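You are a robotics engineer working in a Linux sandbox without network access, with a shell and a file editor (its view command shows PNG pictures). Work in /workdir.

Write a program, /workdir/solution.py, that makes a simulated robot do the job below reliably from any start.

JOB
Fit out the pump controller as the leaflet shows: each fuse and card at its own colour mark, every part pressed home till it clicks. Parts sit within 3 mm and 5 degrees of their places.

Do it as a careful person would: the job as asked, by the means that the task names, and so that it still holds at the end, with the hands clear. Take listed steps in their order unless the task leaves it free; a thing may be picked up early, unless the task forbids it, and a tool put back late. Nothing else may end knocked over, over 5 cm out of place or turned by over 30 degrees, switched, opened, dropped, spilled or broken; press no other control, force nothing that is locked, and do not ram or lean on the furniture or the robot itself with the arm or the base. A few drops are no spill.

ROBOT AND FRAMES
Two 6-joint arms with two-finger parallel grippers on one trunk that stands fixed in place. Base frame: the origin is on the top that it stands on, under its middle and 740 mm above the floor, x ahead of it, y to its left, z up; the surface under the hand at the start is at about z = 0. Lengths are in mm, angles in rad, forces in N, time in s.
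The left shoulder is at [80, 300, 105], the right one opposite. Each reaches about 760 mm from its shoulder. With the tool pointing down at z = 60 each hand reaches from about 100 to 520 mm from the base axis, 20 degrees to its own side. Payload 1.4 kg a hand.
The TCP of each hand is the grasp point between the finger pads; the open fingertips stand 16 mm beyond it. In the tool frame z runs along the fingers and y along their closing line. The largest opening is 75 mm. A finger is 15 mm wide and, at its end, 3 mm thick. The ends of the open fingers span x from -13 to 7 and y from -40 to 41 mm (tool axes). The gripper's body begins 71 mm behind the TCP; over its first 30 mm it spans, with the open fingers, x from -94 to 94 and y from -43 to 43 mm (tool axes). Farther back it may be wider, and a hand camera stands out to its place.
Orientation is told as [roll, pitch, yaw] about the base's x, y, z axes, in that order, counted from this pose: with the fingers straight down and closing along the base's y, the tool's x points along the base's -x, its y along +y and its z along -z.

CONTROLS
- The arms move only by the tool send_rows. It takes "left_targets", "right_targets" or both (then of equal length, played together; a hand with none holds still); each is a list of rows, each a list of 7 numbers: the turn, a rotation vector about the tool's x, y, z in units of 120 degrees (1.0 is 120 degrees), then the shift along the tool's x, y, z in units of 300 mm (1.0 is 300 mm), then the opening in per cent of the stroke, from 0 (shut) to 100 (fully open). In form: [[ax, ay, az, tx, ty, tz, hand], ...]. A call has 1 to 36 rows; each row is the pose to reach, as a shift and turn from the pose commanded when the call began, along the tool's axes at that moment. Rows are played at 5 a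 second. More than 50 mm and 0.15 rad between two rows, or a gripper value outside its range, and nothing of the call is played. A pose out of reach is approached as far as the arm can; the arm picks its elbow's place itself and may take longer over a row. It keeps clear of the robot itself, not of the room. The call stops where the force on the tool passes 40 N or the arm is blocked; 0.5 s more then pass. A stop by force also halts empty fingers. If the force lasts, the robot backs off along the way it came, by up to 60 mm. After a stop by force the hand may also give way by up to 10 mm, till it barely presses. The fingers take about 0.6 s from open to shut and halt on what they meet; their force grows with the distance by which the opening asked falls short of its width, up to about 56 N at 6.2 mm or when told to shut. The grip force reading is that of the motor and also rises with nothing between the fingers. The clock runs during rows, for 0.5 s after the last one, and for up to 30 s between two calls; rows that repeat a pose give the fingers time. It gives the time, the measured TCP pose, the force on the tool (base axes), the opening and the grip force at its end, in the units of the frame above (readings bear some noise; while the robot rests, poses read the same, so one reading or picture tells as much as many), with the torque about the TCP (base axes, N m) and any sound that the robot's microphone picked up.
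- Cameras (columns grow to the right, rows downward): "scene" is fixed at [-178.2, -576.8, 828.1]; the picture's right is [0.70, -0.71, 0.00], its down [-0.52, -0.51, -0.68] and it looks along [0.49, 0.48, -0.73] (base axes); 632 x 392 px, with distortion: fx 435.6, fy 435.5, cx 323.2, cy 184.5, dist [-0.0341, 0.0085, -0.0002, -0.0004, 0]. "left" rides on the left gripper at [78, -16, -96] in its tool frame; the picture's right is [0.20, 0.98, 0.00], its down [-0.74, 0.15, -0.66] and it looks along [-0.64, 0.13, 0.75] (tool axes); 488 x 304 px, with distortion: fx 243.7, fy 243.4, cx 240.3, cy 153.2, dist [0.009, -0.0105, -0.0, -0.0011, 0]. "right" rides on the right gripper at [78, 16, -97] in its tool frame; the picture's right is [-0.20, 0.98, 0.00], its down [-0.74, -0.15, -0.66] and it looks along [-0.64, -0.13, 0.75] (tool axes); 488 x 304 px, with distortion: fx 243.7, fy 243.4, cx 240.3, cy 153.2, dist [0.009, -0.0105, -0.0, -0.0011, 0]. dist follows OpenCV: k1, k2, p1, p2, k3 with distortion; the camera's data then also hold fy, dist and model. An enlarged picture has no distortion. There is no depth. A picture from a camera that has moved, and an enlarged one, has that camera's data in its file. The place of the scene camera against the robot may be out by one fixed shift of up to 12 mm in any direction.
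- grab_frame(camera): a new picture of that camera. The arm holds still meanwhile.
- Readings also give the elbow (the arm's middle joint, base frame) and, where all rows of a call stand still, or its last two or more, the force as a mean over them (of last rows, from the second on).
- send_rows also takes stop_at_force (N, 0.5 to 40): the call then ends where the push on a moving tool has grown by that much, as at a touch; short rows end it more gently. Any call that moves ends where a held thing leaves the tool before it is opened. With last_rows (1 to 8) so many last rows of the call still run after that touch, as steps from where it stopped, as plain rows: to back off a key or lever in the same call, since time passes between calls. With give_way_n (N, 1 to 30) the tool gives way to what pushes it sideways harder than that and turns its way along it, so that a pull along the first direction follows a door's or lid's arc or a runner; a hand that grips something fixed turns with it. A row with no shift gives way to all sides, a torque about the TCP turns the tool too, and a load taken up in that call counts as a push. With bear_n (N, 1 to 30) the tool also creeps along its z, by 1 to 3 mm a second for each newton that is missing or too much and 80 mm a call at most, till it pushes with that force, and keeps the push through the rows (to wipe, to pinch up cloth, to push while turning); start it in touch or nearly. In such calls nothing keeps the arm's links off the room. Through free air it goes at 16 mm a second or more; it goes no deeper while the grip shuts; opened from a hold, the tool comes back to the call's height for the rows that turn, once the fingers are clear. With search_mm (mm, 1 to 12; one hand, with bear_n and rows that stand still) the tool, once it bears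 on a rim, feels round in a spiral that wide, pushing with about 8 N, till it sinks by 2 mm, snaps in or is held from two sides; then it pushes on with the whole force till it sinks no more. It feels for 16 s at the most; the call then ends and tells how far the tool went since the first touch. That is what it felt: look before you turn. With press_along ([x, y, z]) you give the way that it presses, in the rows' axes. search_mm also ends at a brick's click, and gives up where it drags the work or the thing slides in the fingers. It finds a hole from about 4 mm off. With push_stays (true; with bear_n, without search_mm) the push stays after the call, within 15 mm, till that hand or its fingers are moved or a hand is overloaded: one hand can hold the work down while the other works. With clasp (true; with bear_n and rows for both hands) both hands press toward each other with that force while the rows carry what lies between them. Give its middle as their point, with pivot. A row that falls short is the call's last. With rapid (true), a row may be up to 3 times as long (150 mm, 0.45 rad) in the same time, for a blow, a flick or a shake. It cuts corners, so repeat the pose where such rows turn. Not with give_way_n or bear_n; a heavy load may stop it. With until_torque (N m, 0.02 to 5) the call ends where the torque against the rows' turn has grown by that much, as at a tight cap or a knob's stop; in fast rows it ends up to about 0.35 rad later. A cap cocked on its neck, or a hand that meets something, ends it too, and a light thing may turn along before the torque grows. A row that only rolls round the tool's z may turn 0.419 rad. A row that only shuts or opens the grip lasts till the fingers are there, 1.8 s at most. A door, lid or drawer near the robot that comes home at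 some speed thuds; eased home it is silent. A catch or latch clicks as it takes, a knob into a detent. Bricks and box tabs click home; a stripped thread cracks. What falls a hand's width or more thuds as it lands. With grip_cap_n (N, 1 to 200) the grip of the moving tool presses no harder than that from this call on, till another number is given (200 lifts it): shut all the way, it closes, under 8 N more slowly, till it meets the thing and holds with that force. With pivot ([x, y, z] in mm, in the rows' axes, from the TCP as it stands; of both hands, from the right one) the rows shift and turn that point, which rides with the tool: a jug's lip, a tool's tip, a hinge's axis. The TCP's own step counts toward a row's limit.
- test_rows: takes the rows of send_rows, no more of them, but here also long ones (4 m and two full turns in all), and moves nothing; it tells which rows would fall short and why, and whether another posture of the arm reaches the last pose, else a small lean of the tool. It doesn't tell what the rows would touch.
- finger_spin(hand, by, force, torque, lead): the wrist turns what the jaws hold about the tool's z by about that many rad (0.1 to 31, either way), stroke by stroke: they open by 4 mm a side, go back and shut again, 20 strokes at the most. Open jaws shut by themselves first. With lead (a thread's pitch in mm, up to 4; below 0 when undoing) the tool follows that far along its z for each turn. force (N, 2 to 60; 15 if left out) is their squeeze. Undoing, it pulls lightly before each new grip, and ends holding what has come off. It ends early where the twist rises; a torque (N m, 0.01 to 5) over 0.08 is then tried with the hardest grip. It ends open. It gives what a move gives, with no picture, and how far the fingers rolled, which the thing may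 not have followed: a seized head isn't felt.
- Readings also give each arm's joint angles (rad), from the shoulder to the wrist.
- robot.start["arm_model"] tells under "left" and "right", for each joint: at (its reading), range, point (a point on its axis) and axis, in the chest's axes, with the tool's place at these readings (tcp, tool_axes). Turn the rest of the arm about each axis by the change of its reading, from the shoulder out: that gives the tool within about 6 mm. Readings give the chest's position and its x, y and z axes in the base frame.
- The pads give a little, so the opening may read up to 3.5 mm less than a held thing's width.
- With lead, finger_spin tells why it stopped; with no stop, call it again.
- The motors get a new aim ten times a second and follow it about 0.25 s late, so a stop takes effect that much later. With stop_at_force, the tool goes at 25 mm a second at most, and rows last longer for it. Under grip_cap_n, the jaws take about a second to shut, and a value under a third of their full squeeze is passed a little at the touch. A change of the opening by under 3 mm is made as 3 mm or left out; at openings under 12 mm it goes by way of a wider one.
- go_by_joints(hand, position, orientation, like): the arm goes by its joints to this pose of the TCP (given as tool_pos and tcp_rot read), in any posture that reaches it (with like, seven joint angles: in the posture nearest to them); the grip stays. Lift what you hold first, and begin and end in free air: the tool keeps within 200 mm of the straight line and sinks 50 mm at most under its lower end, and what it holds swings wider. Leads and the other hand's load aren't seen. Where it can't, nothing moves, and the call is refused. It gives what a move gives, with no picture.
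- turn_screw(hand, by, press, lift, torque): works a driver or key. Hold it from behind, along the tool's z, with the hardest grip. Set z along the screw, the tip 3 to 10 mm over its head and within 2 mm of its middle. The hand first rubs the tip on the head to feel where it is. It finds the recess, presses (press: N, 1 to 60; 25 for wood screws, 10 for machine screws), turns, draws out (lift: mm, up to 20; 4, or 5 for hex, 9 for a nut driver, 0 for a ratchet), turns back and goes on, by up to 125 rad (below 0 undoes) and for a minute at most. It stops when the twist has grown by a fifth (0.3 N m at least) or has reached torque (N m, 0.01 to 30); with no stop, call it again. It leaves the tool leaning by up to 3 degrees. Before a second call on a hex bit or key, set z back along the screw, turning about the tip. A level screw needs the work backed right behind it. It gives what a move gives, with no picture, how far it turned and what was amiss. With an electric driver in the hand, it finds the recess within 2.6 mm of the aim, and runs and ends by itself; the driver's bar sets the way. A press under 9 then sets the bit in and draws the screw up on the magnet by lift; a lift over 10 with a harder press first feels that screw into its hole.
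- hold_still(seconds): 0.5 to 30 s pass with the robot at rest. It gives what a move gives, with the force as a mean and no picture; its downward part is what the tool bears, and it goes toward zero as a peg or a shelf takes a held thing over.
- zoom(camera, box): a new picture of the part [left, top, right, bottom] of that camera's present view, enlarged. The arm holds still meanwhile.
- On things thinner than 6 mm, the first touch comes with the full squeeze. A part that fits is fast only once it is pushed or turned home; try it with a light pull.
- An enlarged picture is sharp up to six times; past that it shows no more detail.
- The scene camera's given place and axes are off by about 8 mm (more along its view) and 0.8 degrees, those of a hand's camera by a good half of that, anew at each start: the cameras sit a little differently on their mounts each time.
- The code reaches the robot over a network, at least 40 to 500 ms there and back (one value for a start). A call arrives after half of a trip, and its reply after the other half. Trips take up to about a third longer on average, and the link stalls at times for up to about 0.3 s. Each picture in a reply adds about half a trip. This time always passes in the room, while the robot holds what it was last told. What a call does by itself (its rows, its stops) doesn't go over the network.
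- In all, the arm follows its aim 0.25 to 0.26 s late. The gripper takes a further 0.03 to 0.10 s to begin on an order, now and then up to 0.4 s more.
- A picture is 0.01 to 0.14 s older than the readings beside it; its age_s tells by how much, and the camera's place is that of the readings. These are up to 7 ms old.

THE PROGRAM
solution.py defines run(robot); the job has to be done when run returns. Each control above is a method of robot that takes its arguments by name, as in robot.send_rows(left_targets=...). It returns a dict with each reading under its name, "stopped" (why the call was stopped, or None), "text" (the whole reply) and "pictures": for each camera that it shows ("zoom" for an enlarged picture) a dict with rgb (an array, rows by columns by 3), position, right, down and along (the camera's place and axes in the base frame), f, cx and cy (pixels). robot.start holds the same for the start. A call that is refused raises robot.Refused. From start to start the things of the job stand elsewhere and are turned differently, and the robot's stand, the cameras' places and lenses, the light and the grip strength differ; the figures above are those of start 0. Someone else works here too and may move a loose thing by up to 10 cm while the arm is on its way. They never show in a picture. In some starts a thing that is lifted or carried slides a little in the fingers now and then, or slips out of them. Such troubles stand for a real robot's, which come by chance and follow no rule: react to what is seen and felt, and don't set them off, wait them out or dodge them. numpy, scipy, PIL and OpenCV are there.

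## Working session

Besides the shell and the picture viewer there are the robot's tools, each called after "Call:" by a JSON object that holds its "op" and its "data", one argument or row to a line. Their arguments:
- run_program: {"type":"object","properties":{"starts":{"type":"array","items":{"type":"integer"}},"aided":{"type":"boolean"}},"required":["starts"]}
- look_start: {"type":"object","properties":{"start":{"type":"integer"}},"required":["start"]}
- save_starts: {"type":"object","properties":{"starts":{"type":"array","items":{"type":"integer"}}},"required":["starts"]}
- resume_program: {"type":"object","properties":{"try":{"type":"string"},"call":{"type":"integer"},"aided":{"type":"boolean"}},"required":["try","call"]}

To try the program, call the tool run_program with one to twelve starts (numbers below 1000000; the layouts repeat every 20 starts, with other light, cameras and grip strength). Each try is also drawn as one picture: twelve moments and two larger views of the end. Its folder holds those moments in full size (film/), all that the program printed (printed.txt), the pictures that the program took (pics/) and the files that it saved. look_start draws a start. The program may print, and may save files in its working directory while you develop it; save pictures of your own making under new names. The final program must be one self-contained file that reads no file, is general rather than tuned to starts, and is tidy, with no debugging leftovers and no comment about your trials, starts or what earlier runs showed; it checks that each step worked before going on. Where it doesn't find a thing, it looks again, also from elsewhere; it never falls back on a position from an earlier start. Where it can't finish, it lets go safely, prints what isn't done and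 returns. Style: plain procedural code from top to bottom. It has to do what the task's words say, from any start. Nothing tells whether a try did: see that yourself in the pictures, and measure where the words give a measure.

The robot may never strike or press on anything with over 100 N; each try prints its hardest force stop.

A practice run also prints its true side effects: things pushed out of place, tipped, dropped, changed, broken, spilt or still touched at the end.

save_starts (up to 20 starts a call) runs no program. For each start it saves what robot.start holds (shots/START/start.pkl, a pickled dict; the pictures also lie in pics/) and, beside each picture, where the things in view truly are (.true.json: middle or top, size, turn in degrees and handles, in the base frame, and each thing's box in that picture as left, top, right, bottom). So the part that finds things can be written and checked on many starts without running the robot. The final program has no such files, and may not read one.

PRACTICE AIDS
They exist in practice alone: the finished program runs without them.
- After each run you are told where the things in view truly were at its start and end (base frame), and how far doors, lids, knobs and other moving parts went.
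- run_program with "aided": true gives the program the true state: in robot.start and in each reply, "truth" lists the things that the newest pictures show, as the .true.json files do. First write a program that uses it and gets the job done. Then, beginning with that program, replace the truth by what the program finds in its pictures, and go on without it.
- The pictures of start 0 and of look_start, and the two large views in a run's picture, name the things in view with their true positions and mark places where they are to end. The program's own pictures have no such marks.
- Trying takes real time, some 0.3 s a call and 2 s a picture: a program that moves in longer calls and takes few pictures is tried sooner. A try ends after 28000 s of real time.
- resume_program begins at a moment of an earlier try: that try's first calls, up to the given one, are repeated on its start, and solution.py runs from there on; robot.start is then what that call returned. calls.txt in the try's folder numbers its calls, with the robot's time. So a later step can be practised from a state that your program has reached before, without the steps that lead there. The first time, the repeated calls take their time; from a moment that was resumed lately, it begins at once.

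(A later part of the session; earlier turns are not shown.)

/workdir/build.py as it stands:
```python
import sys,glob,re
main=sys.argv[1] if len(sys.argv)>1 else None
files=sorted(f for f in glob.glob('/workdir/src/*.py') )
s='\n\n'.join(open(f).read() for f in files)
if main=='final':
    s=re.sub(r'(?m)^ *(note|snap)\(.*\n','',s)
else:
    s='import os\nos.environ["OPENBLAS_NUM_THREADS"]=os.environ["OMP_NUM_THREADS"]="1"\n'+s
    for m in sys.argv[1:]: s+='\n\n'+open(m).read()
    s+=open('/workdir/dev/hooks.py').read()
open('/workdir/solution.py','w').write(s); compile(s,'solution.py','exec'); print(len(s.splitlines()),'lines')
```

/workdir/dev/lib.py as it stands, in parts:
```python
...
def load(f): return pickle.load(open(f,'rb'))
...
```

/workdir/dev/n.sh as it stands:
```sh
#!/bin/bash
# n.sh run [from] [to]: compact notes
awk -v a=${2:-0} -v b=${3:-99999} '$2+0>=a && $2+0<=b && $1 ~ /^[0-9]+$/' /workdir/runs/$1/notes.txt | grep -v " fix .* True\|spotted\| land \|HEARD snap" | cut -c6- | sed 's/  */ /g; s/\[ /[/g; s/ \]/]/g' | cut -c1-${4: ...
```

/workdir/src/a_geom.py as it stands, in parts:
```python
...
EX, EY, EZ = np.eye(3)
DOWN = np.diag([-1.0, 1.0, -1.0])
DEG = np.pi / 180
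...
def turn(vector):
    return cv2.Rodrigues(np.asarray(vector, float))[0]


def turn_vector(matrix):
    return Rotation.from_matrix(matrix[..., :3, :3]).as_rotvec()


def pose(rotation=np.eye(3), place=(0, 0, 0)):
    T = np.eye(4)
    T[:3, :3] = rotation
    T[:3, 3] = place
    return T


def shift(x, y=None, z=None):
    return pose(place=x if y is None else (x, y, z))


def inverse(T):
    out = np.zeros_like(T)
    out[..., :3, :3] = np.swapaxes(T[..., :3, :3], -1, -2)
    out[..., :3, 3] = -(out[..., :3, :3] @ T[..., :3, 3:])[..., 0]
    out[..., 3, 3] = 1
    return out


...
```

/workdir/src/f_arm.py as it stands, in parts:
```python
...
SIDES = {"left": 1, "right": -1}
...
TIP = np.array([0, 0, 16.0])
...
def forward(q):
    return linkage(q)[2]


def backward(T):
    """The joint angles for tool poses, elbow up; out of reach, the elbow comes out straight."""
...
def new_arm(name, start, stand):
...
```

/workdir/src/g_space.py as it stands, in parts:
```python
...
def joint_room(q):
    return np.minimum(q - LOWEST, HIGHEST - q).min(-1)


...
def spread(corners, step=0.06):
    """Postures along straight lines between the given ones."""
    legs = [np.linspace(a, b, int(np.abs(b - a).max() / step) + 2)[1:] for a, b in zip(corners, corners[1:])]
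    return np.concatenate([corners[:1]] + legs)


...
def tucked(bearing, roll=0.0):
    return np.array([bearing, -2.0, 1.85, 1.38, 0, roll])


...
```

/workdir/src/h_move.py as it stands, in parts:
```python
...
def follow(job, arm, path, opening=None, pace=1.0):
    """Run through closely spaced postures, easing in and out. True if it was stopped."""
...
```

View /workdir/runs/024_start50/film.png

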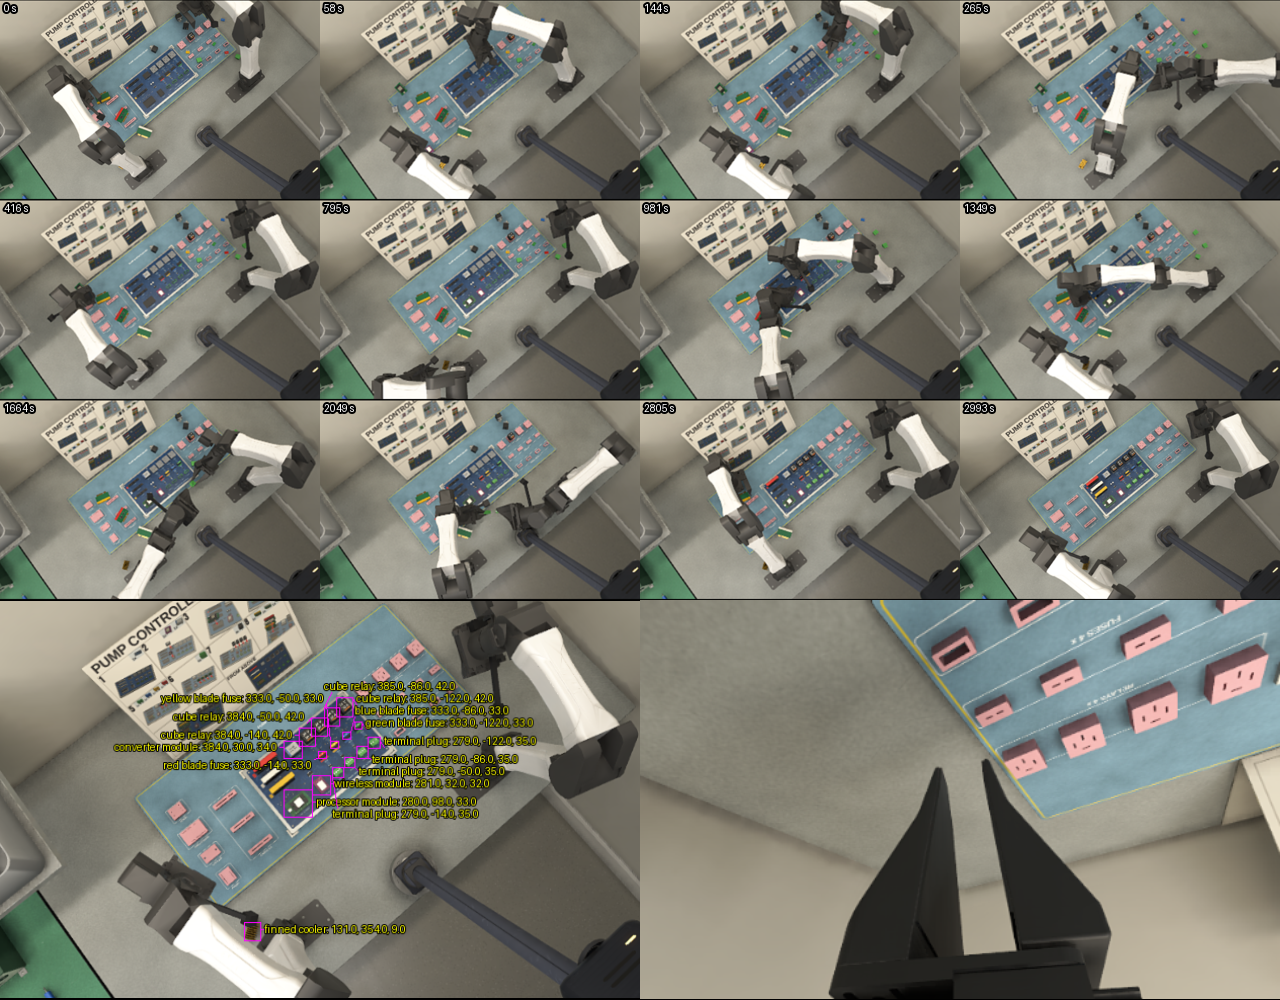

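```bash
cd /workdir && cat dev/q.py; python dev/q.py 024_start50 "out of reach" | cut -c1-900 | head -12; cat src/f_arm.py | sed -n 1,150p
```

```text
import sys,pickle
def recs(run):
    f=open('/workdir/runs/%s/log.pk'%run,'rb'); out=[pickle.load(f)]
    while 1:
        try: out.append(pickle.load(f))
        except Exception: return out
if __name__=='__main__':
    R=recs(sys.argv[1])
    for i,r in enumerate(R[1:],1):
        if sys.argv[2] in r[2].get('text',''):
            t=r[2]['text']; k=t.find(sys.argv[2]); print(i,r[2]['time_s'],{a:b for a,b in r[1].items() if 'targets' not in a},[ (a,len(b)) for a,b in r[1].items() if 'targets' in a],t[max(0,k-200):k+200].replace('\n',' | '))
289 590.4 {} [('left_targets', 3)] 2, -0.7, 0.8] | left_torque: [-0.02, 0.05, -0.01] | left_width: 33.0 | left_gripper_force: 0.0 | left_joint angles: [-1.456, -0.049, 0.0, 2.403, 1.21, 1.314, 0.405] | left_elbow: [61.0, 307.0, 369.0] | left hand out of reach, approached as far as the arm can: row 1 (row 1: the arm would meet the robot's body; short by 5.0 mm and 0.0 rad) | right_tool_pos: [249.5, -358.9, 141.1] | right_tcp_rot: [0.004, -0.342, -0
299 614.6 {} [('left_targets', 3)] , -2.5, -0.7] | left_torque: [-0.02, 0.0, -0.04] | left_width: 33.0 | left_gripper_force: 0.0 | left_joint angles: [-1.454, -0.033, 0.0, 2.407, 1.203, 1.302, 0.398] | left_elbow: [61.1, 311.0, 369.0] | left hand out of reach, approached as far as the arm can: row 2 (row 2: the arm would meet the robot's body; short by 7.0 mm and 0.0 rad) | right_tool_pos: [249.5, -358.9, 141.1] | right_tcp_rot: [0.004, -0.342, -0
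309 638.9 {} [('left_targets', 3)] , -0.6, 0.3] | left_torque: [-0.03, -0.01, 0.01] | left_width: 33.0 | left_gripper_force: 0.0 | left_joint angles: [-1.461, -0.028, 0.0, 2.396, 1.208, 1.307, 0.394] | left_elbow: [61.0, 312.9, 369.0] | left hand out of reach, approached as far as the arm can: row 1 (row 1: the arm would meet the robot's body; short by 4.0 mm and 0.0 rad) | right_tool_pos: [249.5, -358.8, 141.1] | right_tcp_rot: [0.004, -0.342, -0
319 661.7 {} [('left_targets', 3)] .4, -0.4, 0.3] | left_torque: [-0.04, 0.04, -0.04] | left_width: 33.0 | left_gripper_force: 0.0 | left_joint angles: [-1.461, -0.038, 0.0, 2.4, 1.208, 1.306, 0.391] | left_elbow: [60.8, 309.9, 368.9] | left hand out of reach, approached as far as the arm can: row 1 (row 1: the arm would meet the robot's body; short by 5.0 mm and 0.0 rad) | right_tool_pos: [249.5, -358.8, 141.1] | right_tcp_rot: [0.004, -0.342, -0
# ---------------------------------------------------------------- the arm's kinematics
# Joint angles here: bearing, shoulder, elbow and wrist pitch, wrist swing and roll; all zero for an arm stretched ahead.

SIDES = {"left": 1, "right": -1}
SHOULDER_OUT, SHOULDER_UP, UPPER_ARM, FOREARM, WRIST = 20.0, 105.0, 264.0, 252.2, 74.1
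WRIST_IN_TOOL = np.array([-44.0, 0, -166.2])
TIP = np.array([0, 0, 16.0])


def spun(axis, angle):
    R = np.zeros(np.shape(angle) + (3, 3))
    a, b = (axis + 1) % 3, (axis + 2) % 3
    R[..., axis, axis] = 1
    R[..., a, a] = R[..., b, b] = np.cos(angle)
    R[..., b, a], R[..., a, b] = np.sin(angle), -np.sin(angle)
    return R


def linkage(q):
    """Points on the joints, their axes and the tool's pose, from the arm's foot. Takes one posture or many."""
    q = np.moveaxis(q, -1, 0)
    plane = spun(2, q[0])
    upper, fore, link = (plane @ spun(1, pitch) for pitch in np.cumsum(q[1:4], 0))
    shoulder = plane @ (SHOULDER_OUT, 0, SHOULDER_UP)
    elbow = shoulder + UPPER_ARM * upper[..., 0]
    wrist = elbow + FOREARM * fore[..., 0]
    centre = wrist + WRIST * link[..., 0]
    T = np.zeros(q.shape[1:] + (4, 4))
    T[..., :3, :3] = link @ spun(1, np.pi / 2) @ spun(0, q[4]) @ spun(2, q[5])
    T[..., :3, 3], T[..., 3, 3] = centre - T[..., :3, :3] @ WRIST_IN_TOOL, 1
    axes = plane[..., 2], plane[..., 1], plane[..., 1], plane[..., 1], -link[..., 2], T[..., :3, 2]
    return np.stack([shoulder * EZ, shoulder, elbow, wrist, centre, centre], -2), np.stack(axes, -2), T


def forward(q):
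    return linkage(q)[2]


def backward(T):
    """The joint angles for tool poses, elbow up; out of reach, the elbow comes out straight."""
    centre = T[..., :3, 3] + T[..., :3, :3] @ WRIST_IN_TOOL
    bearing = np.arctan2(centre[..., 1], centre[..., 0])
    R = spun(2, -bearing) @ T[..., :3, :3]
    pitch = np.arctan2(-R[..., 2, 2], R[..., 0, 2])
    pitch += 2 * np.pi * (pitch < -2)
    R = spun(1, -pitch - np.pi / 2) @ R
    out = np.hypot(centre[..., 0], centre[..., 1]) - WRIST * np.cos(pitch) - SHOULDER_OUT
    up = centre[..., 2] + WRIST * np.sin(pitch) - SHOULDER_UP
    elbow = np.arccos(np.clip((out ** 2 + up ** 2 - UPPER_ARM ** 2 - FOREARM ** 2) / (2 * UPPER_ARM * FOREARM), -1, 1))
    shoulder = -np.arctan2(up, out) - np.arctan2(FOREARM * np.sin(elbow), UPPER_ARM + FOREARM * np.cos(elbow))
    shoulder -= 2 * np.pi * (shoulder > 1)
    swing, roll = np.arctan2(-R[..., 1, 2], R[..., 2, 2]), np.arctan2(-R[..., 0, 1], R[..., 0, 0])
    return np.stack([bearing, shoulder, elbow, pitch - shoulder - elbow, swing, roll], -1)


def gravity_torques(q):
    """The torques (N m) that the weights of the wrist and the hand put on the joints."""
    points, axes, T = linkage(q)
    masses = (((points[..., 1, :] + points[..., 2, :]) / 2, 1.0, 2), ((points[..., 2, :] + points[..., 3, :]) / 2, 0.8, 3),
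              (points[..., 4, :], 0.75, 4), (T[..., :3, :] @ (-40, 0, -85, 1), 0.7, 6))
    return sum((np.cross(place[..., None, :] - points, -9.81e-3 * mass * EZ) * axes).sum(-1) * (np.arange(6) < moved_by)
               for place, mass, moved_by in masses)


# ---------------------------------------------------------------- what the readings really mean
# A Kalman filter per arm learns, from its camera's pictures: the foot's place (0:6), joint offsets (6:12), sag under
# the arm's weight (12:18), the camera's mount (18:24) and what is left over near the present posture (24:30).

FIRST_DOUBT = np.r_[np.array([0.6, 0.6, 1.5]) * DEG, 20, 20, 4, np.array([0.7, 0.7, 0.7, 2.5, 2.5, 2.5]) * DEG,
                    np.array([0.001, 0.05, 0.05, 0.6, 0.4, 0.001]) * DEG, [0.5 * DEG] * 3, [5] * 3, [0.18 * DEG] * 3, [0.6] * 3]
LEFT_OVER = slice(24, 30)
PLAY = np.r_[0, 0, 0.01 * DEG, 0.06, 0.06, 0, np.array([0.08, 0, 0, 0, 0.04, 0.04]) * DEG, np.zeros(18)]
KIT_SLIP = np.r_[0, 0, 0.2 * DEG, 1.5, 1.5, np.zeros(25)]


def read_pose(reply, name):
    return pose(Rotation.from_euler("xyz", reply[name + "_tcp_rot"]).as_matrix() @ DOWN, reply[name + "_tool_pos"])


def camera_pose(picture):
    axes = Rotation.from_matrix(np.array([picture["right"], picture["down"], picture["along"]]).T).as_matrix()
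    return pose(axes, picture["position"])


def new_arm(name, start, stand):
    foot = shift(60, 300 * SIDES[name], 0)
    arm = dict(name=name, foot=foot, stand=stand, base=stand @ foot, state=np.zeros(30), doubt=np.diag(FIRST_DOUBT ** 2),
               mount=inverse(read_pose(start, name)) @ camera_pose(start["pictures"][name]),
               opening=FULL_OPENING, part=None, hues=[], fixes=0, misses=0)
    take_reading(arm, start)
    arm["fixed_at"] = arm["q"]
    return arm


def take_reading(arm, reply):
    arm.update(q=backward(inverse(arm["foot"]) @ read_pose(reply, arm["name"])), width=reply[arm["name"] + "_width"])


def nearness(arm, q):
    return np.exp(-0.5 * np.sum((q - arm["fixed_at"]) ** 2, -1) / 0.45 ** 2)


def base_pose(arm, state):
    return arm["base"] @ pose(turn(state[:3]), state[3:6])


def tool_pose(arm, q=None, state=None):
    q, state = arm["q"] if q is None else q, arm["state"] if state is None else state
    T = base_pose(arm, state) @ forward(q + state[6:12] + state[12:18] * gravity_torques(q))
    return nudge(T, state[LEFT_OVER] * nearness(arm, q), TIP) if q.ndim == 1 else T


def mount_pose(arm, state=None):
    return nudge(np.eye(4), (arm["state"] if state is None else state)[18:24], TIP) @ arm["mount"]


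def posture(arm, T):
    """The joint readings at which the tool truly has these poses."""
    state = arm["state"]
    true = backward(inverse(base_pose(arm, state)) @ T)
    q = true - state[6:12] - state[12:18] * gravity_torques(true - state[6:12])
    return q + true - backward(inverse(base_pose(arm, state)) @ tool_pose(arm, q)) if q.ndim == 1 else q


def forget(arm):
    """Let the local remainder fade with the way that the arm has gone; the kit may have crept and the joints have play."""
    keep = np.ones(30)
    keep[LEFT_OVER] = 0.985 * nearness(arm, arm["q"])
    arm["state"], arm["fixed_at"] = arm["state"] * keep, arm["q"]
    arm["doubt"] = arm["doubt"] * np.outer(keep, keep) + np.diag((1 - keep ** 2) * FIRST_DOUBT ** 2 + PLAY ** 2)


def sensitivity(arm, seen, pivot):
    """A pose that depends on the filter's state, and how it moves with that state."""
    T = seen(arm["state"])
    moves = inverse(T) @ np.array([seen(arm["state"] + step) for step in np.diag(FIRST_DOUBT * 1e-3)])
    return T, np.c_[turn_vector(moves), moves[:, :3] @ np.r_[pivot, 1] - pivot].T / (FIRST_DOUBT * 1e-3)


def learn(arm, seen, pivot, fit):
    """Take in a pose that was fitted with the filter's own forecast as its prior."""
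    for last in (False, False, True):
        T, H = sensitivity(arm, seen, pivot)
        prior = np.linalg.inv(H @ arm["doubt"] @ H.T)
        gain = arm["doubt"] @ H.T @ prior
        arm["state"] = arm["state"] + gain @ departure(T, fit["T"], pivot)
        if last:
            arm["doubt"] = arm["doubt"] - gain @ (np.linalg.inv(prior) - np.linalg.inv(prior + fit["info"])) @ gain.T
```

```bash
cd /workdir && cat src/g_space.py
```

```text
# ---------------------------------------------------------------- the hand's shape

FINGER_DEPTH = np.array([-16, -14.5, -8, 0, 8, 16, 25, 34, 43, 51, 60])
FINGER_BACK = np.array([-3.9, -5.5, -11.4, -17.9, -25.1, -32.6, -41.9, -54, -68, -91.5, -94])
FINGER_THICK = np.array([1.7, 2.95, 3.83, 5.13, 6.1, 8.14, 11.7, 15.2, 19, 21, 23])
HAND_BOXES = np.array([((-94, -43, -81), (9, 43, -59)), ((-91, -28, -140), (-16, 28, -81)), ((-16, -30, -125), (98, 30, -88))], float)
FULL_OPENING = 75.0


def finger_section(z):
    """Back edge, front edge and thickness of a finger at a height along the tool."""
    return np.interp(-z, FINGER_DEPTH, FINGER_BACK), 7 + (16 - z) / 25, np.interp(-z, FINGER_DEPTH, FINGER_THICK)


def signed(*excess):
    return np.sqrt(sum(np.maximum(e, 0) ** 2 for e in excess)) + np.minimum(functools.reduce(np.maximum, excess), 0)


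def box_gap(points, low, high):
    return signed(*np.moveaxis(np.maximum(low - points, points - high), -1, 0))


def finger_gap(points, shut, wide):
    """Distance from points in the tool's frame to the room that the fingers sweep between two openings."""
    x, y, z = points[..., 0], np.abs(points[..., 1]), points[..., 2]
    back, front, thick = finger_section(z)
    return signed(np.maximum(z - 16, -60 - z), np.maximum((back - x) * 0.75, x - front), np.maximum(shut / 2 - y, y - wide / 2 - thick))


def hand_gap(points, shut, wide):
    return functools.reduce(np.minimum, [box_gap(points, *box) for box in HAND_BOXES], finger_gap(points, shut, wide))


def hand_skin():
    """Points on the shut hand, and the way that each goes as it opens."""
    points = []
    for z, count in ((16, 4), (12, 3), (7, 3), (1, 4), (-7, 3), (-16, 4), (-28, 4), (-40, 4), (-51, 4)):
        back, front, thick = finger_section(z)
        points += [(x, side * y, z, side) for x in np.linspace(back, front, count) for y in (0, thick) for side in (-1, 1)]
    for (low, high), counts in zip(HAND_BOXES, ((4, 3, 2), (2, 2, 2), (3, 2, 2))):
        points += [point + (0,) for point in itertools.product(*map(np.linspace, low, high, counts))]
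    points = np.array(points, np.float32)
    return points[:, :3], points[:, 3:] * EY.astype(np.float32)


HAND_SKIN, HAND_SPREAD = hand_skin()


def hand_points(width):
    return HAND_SKIN + HAND_SPREAD * np.asarray(width, np.float32)[..., None, None] / 2


@functools.lru_cache(None)
def hand_mask(width, margin):
    """The hand as boxes that hide what lies behind them."""
    rows = [("hidden", HAND_BOXES[0, 0] - margin, HAND_BOXES[0, 1] + margin)]
    heights = 16, 14, 11, 8, 4, 0, -4, -8, -12, -16, -21, -26, -31, -36, -42, -48, -60
    for top, bottom in zip(heights, heights[1:]):
        back, front, thick = finger_section(bottom)
        inner = width / 2 - min(margin, 0.2 + margin / 2)
        rows += [("hidden", (back - margin, inner, bottom), (front + margin, width / 2 + thick + margin, top + margin)),
                 ("hidden", (back - margin, -width / 2 - thick - margin, bottom), (front + margin, -inner, top + margin))]
    return solid(rows)


# ---------------------------------------------------------------- room to move

LOWEST = np.array([-2.0, -3.05, 0.2, -1.28, -1.4, -2.04])
HIGHEST = np.array([2.0, 0.3, 2.75, 1.765, 1.4, 2.04])
BALL_RADII = np.array([52, 45, 40, 40, 52, 46, 40, 40, 40, 46, 46, 36, 38, 32, 26, 28, 28, 28, 28, 30, 20])
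HAND_BALLS = np.array([(-44, 0, -125), (-50, 0, -95), (80, 0, -107), (25, 0, -105), (-72, 22, -65), (-72, -22, -65),
                       (-12, 22, -65), (-12, -22, -65), (-22, 0, -28), (-4, 0, 0)], float)
SHELF = np.array([(10, 425, 335), (430, 1100, 520)], float)
TRAVEL_HEIGHT = 76.0


def joint_room(q):
    return np.minimum(q - LOWEST, HIGHEST - q).min(-1)


def balls(arm, q):
    """The middles of balls that cover the arm, from its foot to its fingertips."""
    points, axes, T = linkage(q + arm["state"][6:12])
    foot, shoulder, elbow, wrist, centre = np.moveaxis(points, -2, 0)[:5]
    along = unit(wrist - elbow)
    corner = elbow + 14 * along + 58 * np.cross(along, axes[..., 2, :])
    links = [foot * 0.45, shoulder] + [shoulder + (elbow - shoulder) * share for share in (0.33, 0.66, 1)]
    links += [corner + (wrist - corner) * share for share in (0, 0.25, 0.5, 0.75, 1)] + [centre - 22 * axes[..., 4, :]]
    return apply(base_pose(arm, arm["state"]), np.concatenate([np.stack(links, -2), apply(T, HAND_BALLS)], -2))


def room_gap(arm, q):
    """How far the arm stays from the walls, the shelf, the leaflet, the camera's stand and the bench."""
    middles = balls(arm, q)
    x, y, z = np.moveaxis(middles, -1, 0)
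    leaflet = signed((222 + 0.41 * z - x) * 0.925, np.abs(y) - 235, z - 300)
    gaps = functools.reduce(np.minimum, [415 - x, y + 695, leaflet, box_gap(middles, *SHELF)]) - BALL_RADII
    stand = apply(arm["stand"], np.linspace((-10, 20, 20), (-169, 18, 569), 7))
    pole = np.linalg.norm(middles[..., None, :] - stand, axis=-1).min(-1) - 50 - BALL_RADII
    return functools.reduce(np.minimum, [gaps.min(-1), pole.min(-1), (z - BALL_RADII)[..., 4:12].min(-1) - 50])


def own_gap(arm, q):
    """How far the hand stays from its own arm's foot and upper arm."""
    middles = balls(arm, q)
    gaps = np.linalg.norm(middles[..., 11:, None, :] - middles[..., None, :4, :], axis=-1) - BALL_RADII[11:, None] - BALL_RADII[:4]
    return gaps.min((-1, -2))


def arms_gap(arm, q, other, other_q):
    """How far two arms stay apart beyond what the robot insists on; their fingers may meet."""
    gaps = np.linalg.norm(balls(arm, q)[..., None, :] - balls(other, other_q)[..., None, :, :], axis=-1) - BALL_RADII[:, None] - BALL_RADII
    gaps[..., 12:, 12:] += 12
    gaps[..., 19:, 12:] = gaps[..., 12:, 19:] = 1e3
    return gaps.min((-1, -2)) - 22


def load_points(arm):
    """Points on the hand and on what it holds, in the tool's frame."""
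    points = hand_points(max(arm["width"], arm["opening"]))
    return points if arm["part"] is None else np.r_[points, apply(arm["in_hand"], arm["part"]["model"]["skin"])]


def path_gap(arm, other, path):
    """For each posture: the least distance to the room and to the other arm, less what is wanted there."""
    T, other_T = tool_pose(arm, path), tool_pose(other)
    gaps = np.minimum(np.minimum(room_gap(arm, path), own_gap(arm, path)) - 6, arms_gap(arm, path, other, other["q"]) - 8)
    for i in np.flatnonzero(np.linalg.norm(T[:, :3, 3] - other_T[:3, 3], axis=1) < 330):
        between = inverse(other_T) @ T[i]
        gaps[i] = min(gaps[i], hand_gap(apply(between, load_points(arm)), 0, other["width"]).min() - 8,
                      hand_gap(apply(inverse(between), load_points(other)), 0, arm["width"]).min() - 8)
    return gaps


def lowest_point(arm, T):
    return (T[..., 2, :3] @ load_points(arm).T).min(-1) + T[..., 2, 3]


def spread(corners, step=0.06):
    """Postures along straight lines between the given ones."""
    legs = [np.linspace(a, b, int(np.abs(b - a).max() / step) + 2)[1:] for a, b in zip(corners, corners[1:])]
    return np.concatenate([corners[:1]] + legs)


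def raised(arm, q):
    """A posture above the given one, high enough to travel; far out, the tool has to lean and draw in for that."""
    T = tool_pose(arm, q)
    if lowest_point(arm, T) >= TRAVEL_HEIGHT:
        return q
    out = unit((T[:3, 3] - arm["base"][:3, 3]) * (1, 1, 0))
    for lean, inward in itertools.product(range(0, 50, 6), (0, 25)):
        high = shift(-inward * out) @ about(apply(T, TIP), lean * DEG * np.cross(out, EZ)) @ T
        above = posture(arm, shift(0, 0, TRAVEL_HEIGHT + 3 - lowest_point(arm, high)) @ high)
        if joint_room(above) > 0:
            break
    return np.clip(above, LOWEST, HIGHEST)


def tucked(bearing, roll=0.0):
    return np.array([bearing, -2.0, 1.85, 1.38, 0, roll])


def parking_places(arm):
    places = np.array([tucked(bearing * SIDES[arm["name"]]) for bearing in (0.3, 0, -0.3, 0.7, -0.7, 1.1)])
    return places[room_gap(arm, places) > 6]


def route(arm, other, goal):
    """A free way to a posture, or None."""
    first, last = raised(arm, arm["q"]), raised(arm, goal)
    middle, up = (first + last) / 2, np.array([0, -0.2, -0.05, 0, 0, 0])
    detours = [[], [middle + up * 0.5], [middle + up * 1.2], [tucked(middle[0], middle[5])], [last + up], [first + up],
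               [tucked(first[0], first[5]), tucked(last[0], last[5])]]
    chance = np.random.default_rng(0)
    detours += [[end + chance.normal(0, scatter, 6) * (1, 0.6, 0.6, 1, 1, 1) for end in ends]
                for scatter in np.linspace(0.15, 0.6, 40) for ends in ((middle,), (first, last))]
    allowed = min(0, path_gap(arm, other, np.array([arm["q"], first, last, goal])).min() - 1)
    if path_gap(arm, other, np.array([last, goal])).min() < -6:
        return None
    for detour in detours:
        if all(joint_room(via) > 0 for via in detour):
            path = spread([first] + detour + [last])
            if lowest_point(arm, tool_pose(arm, path)).min() > TRAVEL_HEIGHT - 4 and path_gap(arm, other, path).min() > allowed:
                return spread([arm["q"], first] + detour + [last, goal], 0.02)
    return None
```

```bash
cd /workdir && ls dev runs | head -120 | tr '\n' ' '; grep -l "test_rows" dev/*.py; dev/n.sh 024_start57 160 400 170 | grep -v "aimed\|stage\| fix " | head -70
```

```text
dev: PP2.pkl __pycache__ a.txt arms.pkl b.txt base.py bl.py bl2.py board.pkl bundle.py bundle2.py cv1.py e1.py e2.py e3.py e4.py e5.py ed.py f.py fake.py fingfit.py fitparts.py found.pkl groups.pkl hooks.py ins.py kin1.py kit4.pkl kitfit.pkl kitfit.py kitfit2.pkl kitfit2.py kitfit3.pkl kitfit3.py kitfit4.py kreg.py lay12.pk lay2.pk lay4.pk lay8.pk lib.py loc0.pkl loc0.py loc1.pkl loc1.py mat.pkl model0.py mounts.pkl mv.py n.sh o.png o12.png o2.png o4.png o8.png oor.py ortho.py part.py parts0.py pu.py pv.py q.py q1.py rel.py replay.py rp run4.sh s12.txt s2.txt sag.py scams.pkl sh.py sim.py sim12 sim2 sol015.py src_bak1 src_bak2 src_bak3 st.py stations.pkl sub.py sum.py t.py t1.py t2.py t3.py t4.py th.py tone0.py tp.py tr.py truth4.pk truths.py ts.py tsh.py tw.py vis.py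 where.py wig.py x1.py x2.py x3.py x4.py x5.py x_push.py  runs: 002_start1 003_start7 005_start7 006_start1 006_start17 006_start3 006_start7 007_start1 007_start17 007_start3 007_start7 dev/x3.py
 164.9 p42 TRY wireless 1
 197.7 p43 study wireless [-169.05 311.8 6.71] [-0.01 -0. 1.] [1670.34 866.5 693.97] 0.86 0.60 0.86
 202.2 p44 study wireless [-169.01 311.69 8.14] [-0.01 -0.02 1.] [1748.84 1176.64 588.83] 0.89 0.58 0.93
 202.2 p44 plan wireless 12.63 ('left', 'y', 0.28, 6.7) ('right', 'y', 0.31, 1.7) ('left', 'x', 0.57, 1.6)
 214.6 p45 before pick 0.44 0.45 [1.16 -5.02 -0.4 0.5 -0.61 5.06]
 214.6 p45 pick left 5 10.52 [-0.06 0.43 -0.9] [-167.1 295.09 26.69]
 218.7 p45 WARN left hand out of reach, approached as far as the arm can
 220.7 p45 TRY wireless 2
 222.4 p46 study wireless [-169.1 312.95 9.01] [-0.03 0.02 1.] [466.03 349.02 346.6] 0.73 0.50 0.73
 231.7 p48 study wireless [-168.66 312.45 7.49] [0. -0.02 1.] [939.23 540.29 418.77] 0.77 0.52 0.80
 231.7 p48 plan wireless 13.11 ('left', 'y', 0.28, 7.4) ('right', 'y', 0.29, 1.8) ('left', 'x', 0.57, 1.6)
 242.6 p48 WARN left hand out of reach, approached as far as the arm can
 244.2 p48 WARN left hand out of reach, approached as far as the arm can
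 245.8 p48 WARN left hand out of reach, approached as far as the arm can
 245.8 p48 no way to pick
 245.8 p48 TRY wireless 3
 254.4 p49 study wireless [-169.14 313.17 7.75] [-0.02 0. 1.] [1385.61 849. 563.55] 0.67 0.55 0.67
 259.2 p50 study wireless [-169.21 312.97 8.35] [-0. -0.01 1.] [1374.14 975.52 741.04] 0.76 0.51 0.84
 259.2 p50 plan wireless inf
 259.2 p50 plan wireless inf
 259.2 p50 shove wireless left 4.63 [-8.49 8.49 0.] [-0.24 -0.24 -0.94]
 275.6 p51 crept [-0.48 -0.7 0.06]
 278.0 p51 shoved 7.79
 280.0 p51 TRY wireless 4
 287.3 p52 study wireless [-174.45 317.5 8.64] [-0.01 0. 1.] [975.52 722.56 704.53] 0.64 0.52 0.64
 291.5 p53 study wireless [-174.48 317.48 8.29] [0. -0. 1.] [1064.53 798.25 553.48] 0.77 0.50 0.89
 291.5 p53 plan wireless inf
 291.5 p53 plan wireless inf
 291.5 p53 shove wireless left 6.55 [-8.49 8.49 0.] [-0.24 -0.24 -0.94]
 307.7 p54 crept [0.3 -0.33 0.3]
 310.1 p54 shoved 9.23
 312.1 p54 TRY wireless 5
 319.6 p55 study wireless [-179.96 322.87 9.52] [-0.01 0.02 1.] [762.17 594.7 580.71] 0.82 0.52 0.82
 324.8 p56 study wireless [-180.06 322.92 8.39] [0.01 0. 1.] [709.93 514.37 395.54] 0.95 0.47 1.08
 324.8 p56 plan wireless inf
 324.8 p56 plan wireless inf
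 324.8 p56 shove wireless left inf [12. 0. 0.] [0. 0. -1.]
 324.8 p56 TRY wireless 6
 331.4 p57 study wireless [-179.8 322.61 8.02] [-0.09 0.01 1.] [531.46 351.65 315.17] 0.79 0.46 0.79
 336.3 p58 study wireless [-179.77 321.92 8.26] [-0.01 0.02 1.] [685.12 507.89 199.12] 0.92 0.48 1.05
 336.3 p58 plan wireless inf
 336.3 p58 plan wireless inf
 336.3 p58 shove wireless left inf [12. 0. 0.] [0. 0. -1.]
 336.3 p58 TRY wireless 7
 342.7 p59 study wireless [-179.82 322.22 8.2] [-0.01 0. 1.] [1018.7 835.31 696.87] 1.11 0.53 1.11
 347.6 p60 study wireless [-179.8 322.01 8.28] [0.01 0.01 1.] [937.96 691.34 473.35] 1.07 0.52 1.04
 347.6 p60 plan wireless inf
 347.6 p60 plan wireless inf
 347.6 p60 shove wireless left inf [12. 0. 0.] [0. 0. -1.]
 347.6 p60 TRY wireless 8
 353.9 p61 study wireless [-179.92 322.72 8.53] [-0.01 0. 1.] [1011.23 787.89 718.75] 1.19 0.53 1.19
 358.7 p62 study wireless [-179.96 322.62 8.45] [0.01 -0. 1.] [874.54 614.21 513.87] 1.13 0.48 1.08
 358.7 p62 plan wireless inf
 358.7 p62 plan wireless inf
 358.7 p62 shove wireless left inf [12. 0. 0.] [0. 0. -1.]
 358.7 p62 TRY wireless 9
 365.2 p63 study wireless [-180.03 322.96 8.46] [-0.01 -0. 1.] [987.48 806.04 773.24] 1.19 0.52 1.19
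 370.1 p64 study wireless [-180.03 322.76 8.47] [0.01 -0. 1.] [866.04 714.44 545.41] 1.15 0.47 1.13
 370.1 p64 plan wireless inf
 370.1 p64 plan wireless inf
 370.1 p64 shove wireless left inf [12. 0. 0.] [0. 0. -1.]
 370.1 p64 TRY wireless 10
 376.6 p65 study wireless [-180.21 323.3 8.91] [-0.02 -0. 1.] [933.99 652.48 642.02] 1.15 0.53 1.15
 381.4 p66 study wireless [-180.25 323.13 8.66] [0.01 -0. 1.] [854.16 653.65 423.9] 1.13 0.49 1.12
 381.4 p66 plan wireless inf
 381.4 p66 plan wireless inf
 381.4 p66 shove wireless left inf [12. 0. 0.] [0. 0. -1.]
 381.4 p66 TRY converter 1
 387.7 p67 study converter [52.76 32.53 37.4] [0.05 0.05 -1.] [269.09 215.2 131.22] 0.02 0.45 0.02
 391.9 p68 study converter [52.29 32.4 39.17] [0.17 0.02 -0.99] [-27.26 -28.56 -81.39] -0.14 0.26 -0.28
```

```bash
cd /workdir && cat dev/x3.py | head -70; python dev/q.py 024_start57 "out of reach" | sed 's/.*joint angles/ja/' | cut -c1-300 | head -12; ls runs | tr '\n' ' ' | cut -c1-300; df -h /workdir | tail -1
```

```text
def seat_of(name, k=0):
    kind = name.split()[-1]
    if kind == "cooler": return seat_of("processor") @ shift(0, CHIP[1], 10.9)
    if kind == "fuse": k = FUSE_COLOURS.index(name.split()[0])
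    if kind == "card": k = CARD_COLOURS.index(name.split()[0])
    return shift([top for each, top, _ in SOCKETS if each == kind][k])


def in_hand_fit(job, arm, loose):
    part = arm["part"]; model = part["model"]; T = part_pose(job, part)
    view = photograph(job, arm, apply(T, model["middle"]), np.linalg.norm(model["size"]) * 1.05 + 6, part, False)
    R = np.kron(np.eye(2), arm["in_hand"][:3, :3])
    prior = R.T @ np.diag(1 / np.array([1.2 * DEG, 3 * loose * DEG, 1.2 * DEG, loose, 0.6, loose]) ** 2) @ R
    shots = shots_of([view], model, T); scale = view["f"] / 130
    fit = fit_edges(shots, model, T, prior, [int(2 + scale * r) for r in (1.5, 1, .6, .4, .25)], model["middle"], spacing=8)
    new = inverse(tool_pose(arm)) @ fit["T"]
    d = R @ departure(arm["in_hand"], new, model["middle"])
    note("in hand", fit["support"], fit["count"], d[:3] / DEG, d[3:], appraise(shots, model, fit["T"])["colour"])
    arm["in_hand"] = new
    _LOG.setdefault("hand", []).append((part["name"], slim(view), fit["T"]))


def try_part(job, name, P, trials):
    part = [p for p in job["parts"] if p["name"] == name and p["T"] is None][0]; model = part["model"]
    span = np.linalg.norm(model["size"]) * 1.2 + 25
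    view = close_look(job, P, span, [])
    fit = identify([view], name, P)[0]; part["T"] = fit["T"]; note("found", name, fit["colour"], fit["support"], fit["T"][2, :3])
    _LOG.setdefault("hand", []).append((name, slim(view), fit["T"]))
    for kind, top, _ in HOLDERS:
        if kind == model["kind"] and np.linalg.norm((P - top)[:2]) < 3: part["T"] = shift(top)
    seat = seat_of(name, 0); g = grasps(name); g = some(g, g["T"][:, 2, 2] < -.95)
    things = [(KIT, np.eye(4))] + other_parts(job, part); best = None
    room = elbow_room(relief(things, P), part["T"] @ g["T"], g["width"], g["width"] + 9)
    room2 = elbow_room(relief(things, seat[:3, 3]), seat @ g["T"], g["width"], g["width"] + 5)
    for arm in job["arms"].values():
        for twin in model["twins"]:
            q = posture(arm, part["T"] @ g["T"]); B = balls(arm, q)
            own = (np.linalg.norm(B[:, 11:, None] - B[:, None, :4], axis=-1) - BALL_RADII[11:, None] - BALL_RADII[:4]).min((1, 2))
            ok = np.minimum(joint_room(q), joint_room(posture(arm, shift(0, 0, 25) @ seat @ twin @ g["T"])))
            score = np.where((ok > .06) & (room > 1) & (room2 > 1) & (own > 22) & (room_gap(arm, q) > 8), g["firm"] + .05 * (room + room2) - .05 * np.linalg.norm(g["contact"][:, :2], axis=1) - .3 * (g["width"] > 33) - 10 * (1 + g["T"][:, 2, 2]), -9)
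            if best is None or score.max() > best[0]: best = score.max(), arm, some(g, score.argmax()), twin
    if best[0] < -5: note("no grasp"); return
    _, arm, g, twin = best; seat = seat @ twin; G = g["T"].astype(float)
    note("grasp", arm["name"], best[0], g["width"], g["firm"], G[:3, 3], G[:3, 1], G[:3, 2])
    park(job, other_arm(job, arm))
    if not travel(job, arm, posture(arm, part["T"] @ G @ shift(0, 0, -35)), g["width"] + 9): return note("no way")
    view = photograph(job, arm, apply(part["T"], model["middle"]), span + 40, part)
    fit = refine([view], model, part["T"], False); note("again", fit["colour"], fit["support"], *gap(fit["T"], part["T"]))
    if part["T"][2, 2] != 1: part["T"] = fit["T"]
    _LOG["hand"].append((name, slim(view), fit["T"]))
    goal = part["T"] @ G
    above = goal @ shift(0, 0, -float(model["hi"][:, 2].max() - G[2, 3] + 19))
    glide(job, arm, above); steal_up(job, arm, above, goal[:3, 2], .6, 2)
    glide(job, arm, goal, pace=.12); note("at grasp", departure(goal, tool_pose(arm), TIP))
    arm["in_hand"] = inverse(tool_pose(arm)) @ part["T"]
    r = send(job, arm, [np.eye(4)] * 2, 0); note("shut", arm["width"], r[arm["name"] + "_gripper_force"])
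    if abs(arm["width"] - g["width"] + 1) > 2:
        send(job, arm, [np.eye(4)] * 2, g["width"] + 9); glide(job, arm, shift(0, 0, 50) @ tool_pose(arm)); return
    arm["in_hand"] = shift(0, -apply(arm["in_hand"], g["contact"])[1], 0) @ arm["in_hand"]; arm["part"] = part
    glide(job, arm, shift(0, 0, 40) @ tool_pose(arm), pace=.2)
    in_hand_fit(job, arm, 1.5)
    length = -model["lo"][:, 2].min()
    travel(job, arm, posture(arm, shift(0, 0, length + 14) @ seat @ inverse(arm["in_hand"])))
    def where(tag, r=None):
        d = departure(seat, part_pose(job, part), -length * EZ)
        note(tag, "rot", d[:3] / DEG, "pos", d[3:], *([r[arm["name"] + "_contact_force"], arm["width"], r.get("heard"), r.get("the %s tool went since the first touch" % arm["name"]), (r["stopped"] or "")[28:90]] if r else []))
    for off, search in trials:
        target = seat @ pose(turn(off[2] * DEG * EZ), (off[0], off[1], length + 4))
        glide(job, arm, shift(0, 0, 3) @ target @ inverse(arm["in_hand"]))
        photograph(job, arm, seat[:3, 3], 110, part); in_hand_fit(job, arm, 1.0)
ja: [1.011, -0.051, 0.0, 2.34, 1.208, 1.702, -0.3] | left_elbow: [64.0, 293.9, 369.1] | left hand out of reach, approached as far as the arm can: row 1 (row 1: the arm would meet the robot's body; short by 4.0 mm and 0.0 rad) | right_tool_pos: [252.7, -357.1, 141.9] | right_tcp_rot: [0.005, -0.342, 
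ja: [0.883, -0.274, 0.0, 2.368, 1.206, 1.623, -0.421] | left_elbow: [27.1, 339.9, 359.0] | left hand out of reach, approached as far as the arm can: row 16 (row 16: the arm would meet the robot's body; short by 7.0 mm and 0.0 rad) | right_tool_pos: [252.0, -358.9, 142.5] | right_tcp_rot: [-0.007, -0
ja: [0.88, -0.264, 0.0, 2.37, 1.21, 1.621, -0.435] | left_elbow: [29.0, 338.2, 360.0] | left hand out of reach, approached as far as the arm can: row 4 (row 4: the arm would meet the robot's body; short by 10.0 mm and 0.0 rad) | right_tool_pos: [252.0, -358.9, 142.5] | right_tcp_rot: [-0.007, -0.334
ja: [0.876, -0.264, 0.0, 2.374, 1.203, 1.621, -0.438] | left_elbow: [29.0, 338.2, 360.0] | left hand out of reach, approached as far as the arm can: row 4 (row 4: the arm would meet the robot's body; short by 5.0 mm and 0.0 rad) | right_tool_pos: [251.9, -358.9, 142.5] | right_tcp_rot: [-0.007, -0.3
ja: [1.33, 0.45, 0.0, 0.993, 0.916, 1.398, 1.726] | left_elbow: [92.0, 168.9, 343.0] | left hand out of reach, approached as far as the arm can: row 7 (row 7: the arm would meet the other arm; short by 9.0 mm and 0.035 rad) | right_tool_pos: [249.3, -359.0, 140.3] | right_tcp_rot: [-0.004, -0.332, -
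ja: [1.33, 0.45, 0.0, 1.0, 0.913, 1.398, 1.726] | left_elbow: [92.0, 168.9, 343.0] | left hand out of reach, approached as far as the arm can: row 1 (row 1: the arm would meet the other arm; short by 21.0 mm and 0.052 rad) | right_tool_pos: [249.3, -358.9, 140.3] | right_tcp_rot: [-0.004, -0.332, -
ja: [1.33, 0.45, 0.0, 1.0, 0.913, 1.398, 1.726] | left_elbow: [92.0, 168.9, 343.0] | left hand out of reach, approached as far as the arm can: row 1 (row 1: the arm would meet the other arm; short by 21.0 mm and 0.052 rad) | right_tool_pos: [249.3, -358.9, 140.4] | right_tcp_rot: [-0.004, -0.332, -
ja: [1.33, 0.45, 0.0, 1.0, 0.913, 1.398, 1.726] | left_elbow: [92.0, 168.9, 343.0] | left hand out of reach, approached as far as the arm can: row 1 (row 1: the arm would meet the other arm; short by 22.0 mm and 0.052 rad) | right_tool_pos: [249.3, -358.9, 140.4] | right_tcp_rot: [-0.004, -0.332, -
ja: [1.33, 0.45, 0.0, 1.0, 0.913, 1.398, 1.726] | left_elbow: [92.0, 168.9, 343.0] | left hand out of reach, approached as far as the arm can: row 1 (row 1: the arm would meet the other arm; short by 22.0 mm and 0.052 rad) | right_tool_pos: [249.3, -358.9, 140.4] | right_tcp_rot: [-0.004, -0.332, -
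ja: [1.33, 0.45, 0.0, 1.0, 0.913, 1.398, 1.726] | left_elbow: [92.0, 168.9, 343.0] | left hand out of reach, approached as far as the arm can: row 1 (row 1: the arm would meet the other arm; short by 22.0 mm and 0.052 rad) | right_tool_pos: [249.4, -358.9, 140.4] | right_tcp_rot: [-0.004, -0.332, -
ja: [1.321, 0.471, 0.0, 0.951, 0.941, 1.384, 1.731] | left_elbow: [93.9, 165.0, 339.8] | left hand out of reach, approached as far as the arm can: row 7 (row 7: the arm would meet the other arm; short by 17.0 mm and 0.052 rad) | right_tool_pos: [248.6, -359.0, 140.2] | right_tcp_rot: [0.0, -0.333, -
ja: [1.323, 0.471, 0.0, 0.953, 0.941, 1.384, 1.731] | left_elbow: [93.9, 165.0, 339.8] | left hand out of reach, approached as far as the arm can: row 1 (row 1: the arm would meet the other arm; short by 7.0 mm and 0.052 rad) | right_tool_pos: [248.7, -358.6, 140.3] | right_tcp_rot: [0.0, -0.333, -0
002_start1 003_start7 005_start7 006_start1 006_start17 006_start3 006_start7 007_start1 007_start17 007_start3 007_start7 008_start17 008_start27 008_start7 009_start7 010_start12 010_start2 010_start4 010_start8 011_start17 011_start18 011_start27 011_start5 011_start7 011_start8 012_start11 012_s
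/dev/vda        252G  8.3G   73G  11% /
```

```bash
cd /workdir && cat > dev/x6.py <<'EOF'
def run(robot):
    import pickle
    start = robot.start
    seed = int(abs(start["right_tool_pos"][0]) * 1000 + abs(start["left_contact_force"][0]) * 77 + start["pictures"]["scene"]["rgb"].sum() % 9973)
    rng = np.random.default_rng(seed)
    job = dict(robot=robot, stand=np.eye(4), arms={n: new_arm(n, start, np.eye(4)) for n in SIDES}, at_hand={})
    for arm in job["arms"].values():
        follow(job, arm, spread([arm["q"], tucked(0.3 * SIDES[arm["name"]])], 0.02), 30)
    out = []
    for it in range(NTEST):
        arm = job["arms"]["left" if it % 4 else "right"]
        while True:
            r, b = rng.uniform(40, 110), rng.uniform(-1.2, 1.2)
            lean = turn(rng.uniform(0, 62) * DEG * turn(rng.uniform(0, 6.3) * EZ) @ EX)
            T = pose(lean @ turn(rng.uniform(0, 6.3) * EZ) @ DOWN, (r * np.cos(b), r * np.sin(b), rng.uniform(4, 30) if rng.random() < .7 else rng.uniform(30, 130))) @ shift(-TIP)
            way = np.array([np.cos(b), np.sin(b), 0])
            Ts = np.array([shift(way * d) @ T for d in np.linspace(132, 0, 12)])
            q = backward(Ts)
            ok = joint_room(q) > 0.0
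            n = 12 if ok.all() else int(np.argmin(ok))
            if n >= 8 and np.abs(np.diff(q[:n], axis=0)).max() < .5: break
        Ts, q = Ts[:n], q[:n]
        lead = forward(np.linspace(arm["q"], q[0], 5)[1:-1])
        steps = inverse(forward(arm["q"])) @ np.r_[lead, Ts]
        rows = np.c_[turn_vector(steps) / (120 * DEG), steps[:, :3, 3] / 300, np.full(len(steps), 40.)]
        try:
            reply = robot.test_rows(**{arm["name"] + "_targets": rows.tolist()})
        except robot.Refused as e:
            reply = dict(text="REFUSED " + str(e))
        out.append((arm["name"], q, reply["text"]))
        if it % 50 == 49 or it == NTEST - 1: pickle.dump(out, open("tests.pk", "wb"))
NTEST = 24
EOF
python build.py dev/x6.py
```

```text
2699 lines
```

Call:
{"op": "run_program", "data": {
  "starts": [50],
  "aided": true
}}

```text
start 50: the program ran to its end; ended at 11 s after 26 calls; force stops 0; side effects: none; picture: runs/025_start50/film.png
truly, at the start (base frame, mm): converter module middle [470.0, 377.0, 18.0], turned 155.0 degrees; processor module middle [530.0, 303.0, 17.0], turned 7.0 degrees; red blade fuse middle [228.0, -332.0, 11.0], turned 57.0 degrees; yellow blade fuse middle [353.0, -195.0, 11.0], turned -134.0 degrees; blue blade fuse middle [371.0, -440.0, 3.0], turned -140.0 degrees; green blade fuse middle [304.0, -316.0, 11.0], turned -74.0 degrees; terminal plug middle [286.0, -208.0, 15.0], turned 158.0 degrees; terminal plug middle [183.0, -362.0, 7.0], turned -67.0 degrees; cube relay middle [466.0, -77.0, 21.0], turned 102.0 degrees; cube relay middle [395.0, -248.0, 29.0], turned -90.0 degrees; cube relay middle [507.0, -272.0, 21.0], turned 175.0 degrees; cube relay middle [459.0, -273.0, 21.0],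 turned -112.0 degrees; red output card middle [312.0, 231.0, 18.0], turned -69.0 degrees; white sensor card middle [191.0, 202.0, 9.0], turned 30.0 degrees; yellow input card middle [437.0, 250.0, 12.0], turned -104.0 degrees; controller kit board middle [375.0, 0.0, 11.0], turned -90.0 degrees
truly, at the end (base frame, mm): converter module middle [470.0, 377.0, 18.0], turned 155.0 degrees; wireless module middle [228.0, 367.0, 16.0], turned 91.0 degrees; processor module middle [530.0, 303.0, 17.0], turned 7.0 degrees; finned cooler middle [144.0, 361.0, 11.0], turned 111.0 degrees; red blade fuse middle [228.0, -332.0, 11.0], turned 57.0 degrees; yellow blade fuse middle [353.0, -195.0, 11.0], turned -134.0 degrees; blue blade fuse middle [371.0, -440.0, 3.0], turned -140.0 degrees; green blade fuse middle [304.0, -316.0, 11.0], turned -74.0 degrees; terminal plug middle [286.0, -208.0, 15.0], turned 158.0 degrees; terminal plug middle [279.0, -437.0, 7.0], turned 2.0 degrees; terminal plug middle [200.0, -427.0, 7.0], turned 77.0 degrees; terminal plug middle [183.0, -362.0, 7.0], turned -67.0 degrees; cube relay middle [466.0, -77.0, 21.0], turned 102.0 degrees; cube relay middle [395.0, -248.0, 29.0], turned -90.0 degrees; cube relay middle [507.0, -272.0, 21.0], turned 175.0 degrees; cube relay middle [459.0, -273.0, 21.0], turned -112.0 degrees
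```

```bash
cd /workdir; tail -3 runs/025_start50/notes.txt; python -c "
import pickle
for n,q,t in pickle.load(open('runs/025_start50/tests.pk','rb'))[:10]: print(n,len(q),t[:700].replace('\n',' | '))"
```

```text
  26    3.9 p0 cpu 0.58 wall 13.29 MB 90.59
right 11 right hand would fall short: row 14 (row 14: the arm would meet the robot's body; short by 12.0 mm and 0.0 rad; no clear posture reaches the last pose from here)
left 12 left hand would fall short: row 13, 14, 15 (row 13: the arm would meet the robot's body; short by 4.0 mm and 0.0 rad; no clear posture reaches the last pose from here)
left 12 left hand would fall short: row 13, 14, 15 (row 13: the arm would meet the robot's body; short by 3.0 mm and 0.0 rad; no clear posture reaches the last pose from here; it does with the tool turned by [-0.209, 0.471, 0.035] rad about the base axes)
left 12 left hand would fall short: row 14, 15 (row 14: the arm would meet the robot's body; short by 11.0 mm and 0.0 rad; no clear posture reaches the last pose from here)
right 12 right hand would fall short: row 12, 13, 14, 15 (row 12: the arm would meet the robot's body; short by 11.0 mm and 0.0 rad; no clear posture reaches the last pose from here; it does with the tool turned by [-0.14, 0.227, -0.052] rad about the base axes)
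left 9 left hand would fall short: row 4, 5, 6, 7, 8, 9, 10, 11, 12 (row 4: the arm would meet the robot's body; short by 9.0 mm and 0.07 rad; no clear posture reaches the last pose from here)
left 12 left hand would fall short: row 7, 8, 9, 10, 11, 12, 13, 14, 15 (row 7: the arm would meet the robot's body; short by 10.0 mm and 0.0 rad; no clear posture reaches the last pose from here)
left 9 left hand would fall short: row 8, 9, 10, 11, 12 (row 8: the arm would meet the robot's body; short by 14.0 mm and 0.0 rad; no clear posture reaches the last pose from here)
right 9 right hand would fall short: row 6, 7, 8, 9, 10, 11, 12 (row 6: the arm would meet the robot's body; short by 5.0 mm and 0.0 rad; no clear posture reaches the last pose from here)
left 12 left hand would fall short: row 12, 13, 14, 15 (row 12: the arm would meet the robot's body; short by 10.0 mm and 0.0 rad; no clear posture reaches the last pose from here; it does with the tool turned by [-0.017, 0.524, 0.017] rad about the base axes)
```

```bash
cd /workdir && sed -i 's/^NTEST = 24/NTEST = 500/' dev/x6.py && python build.py dev/x6.py
```

```text
2699 lines
```

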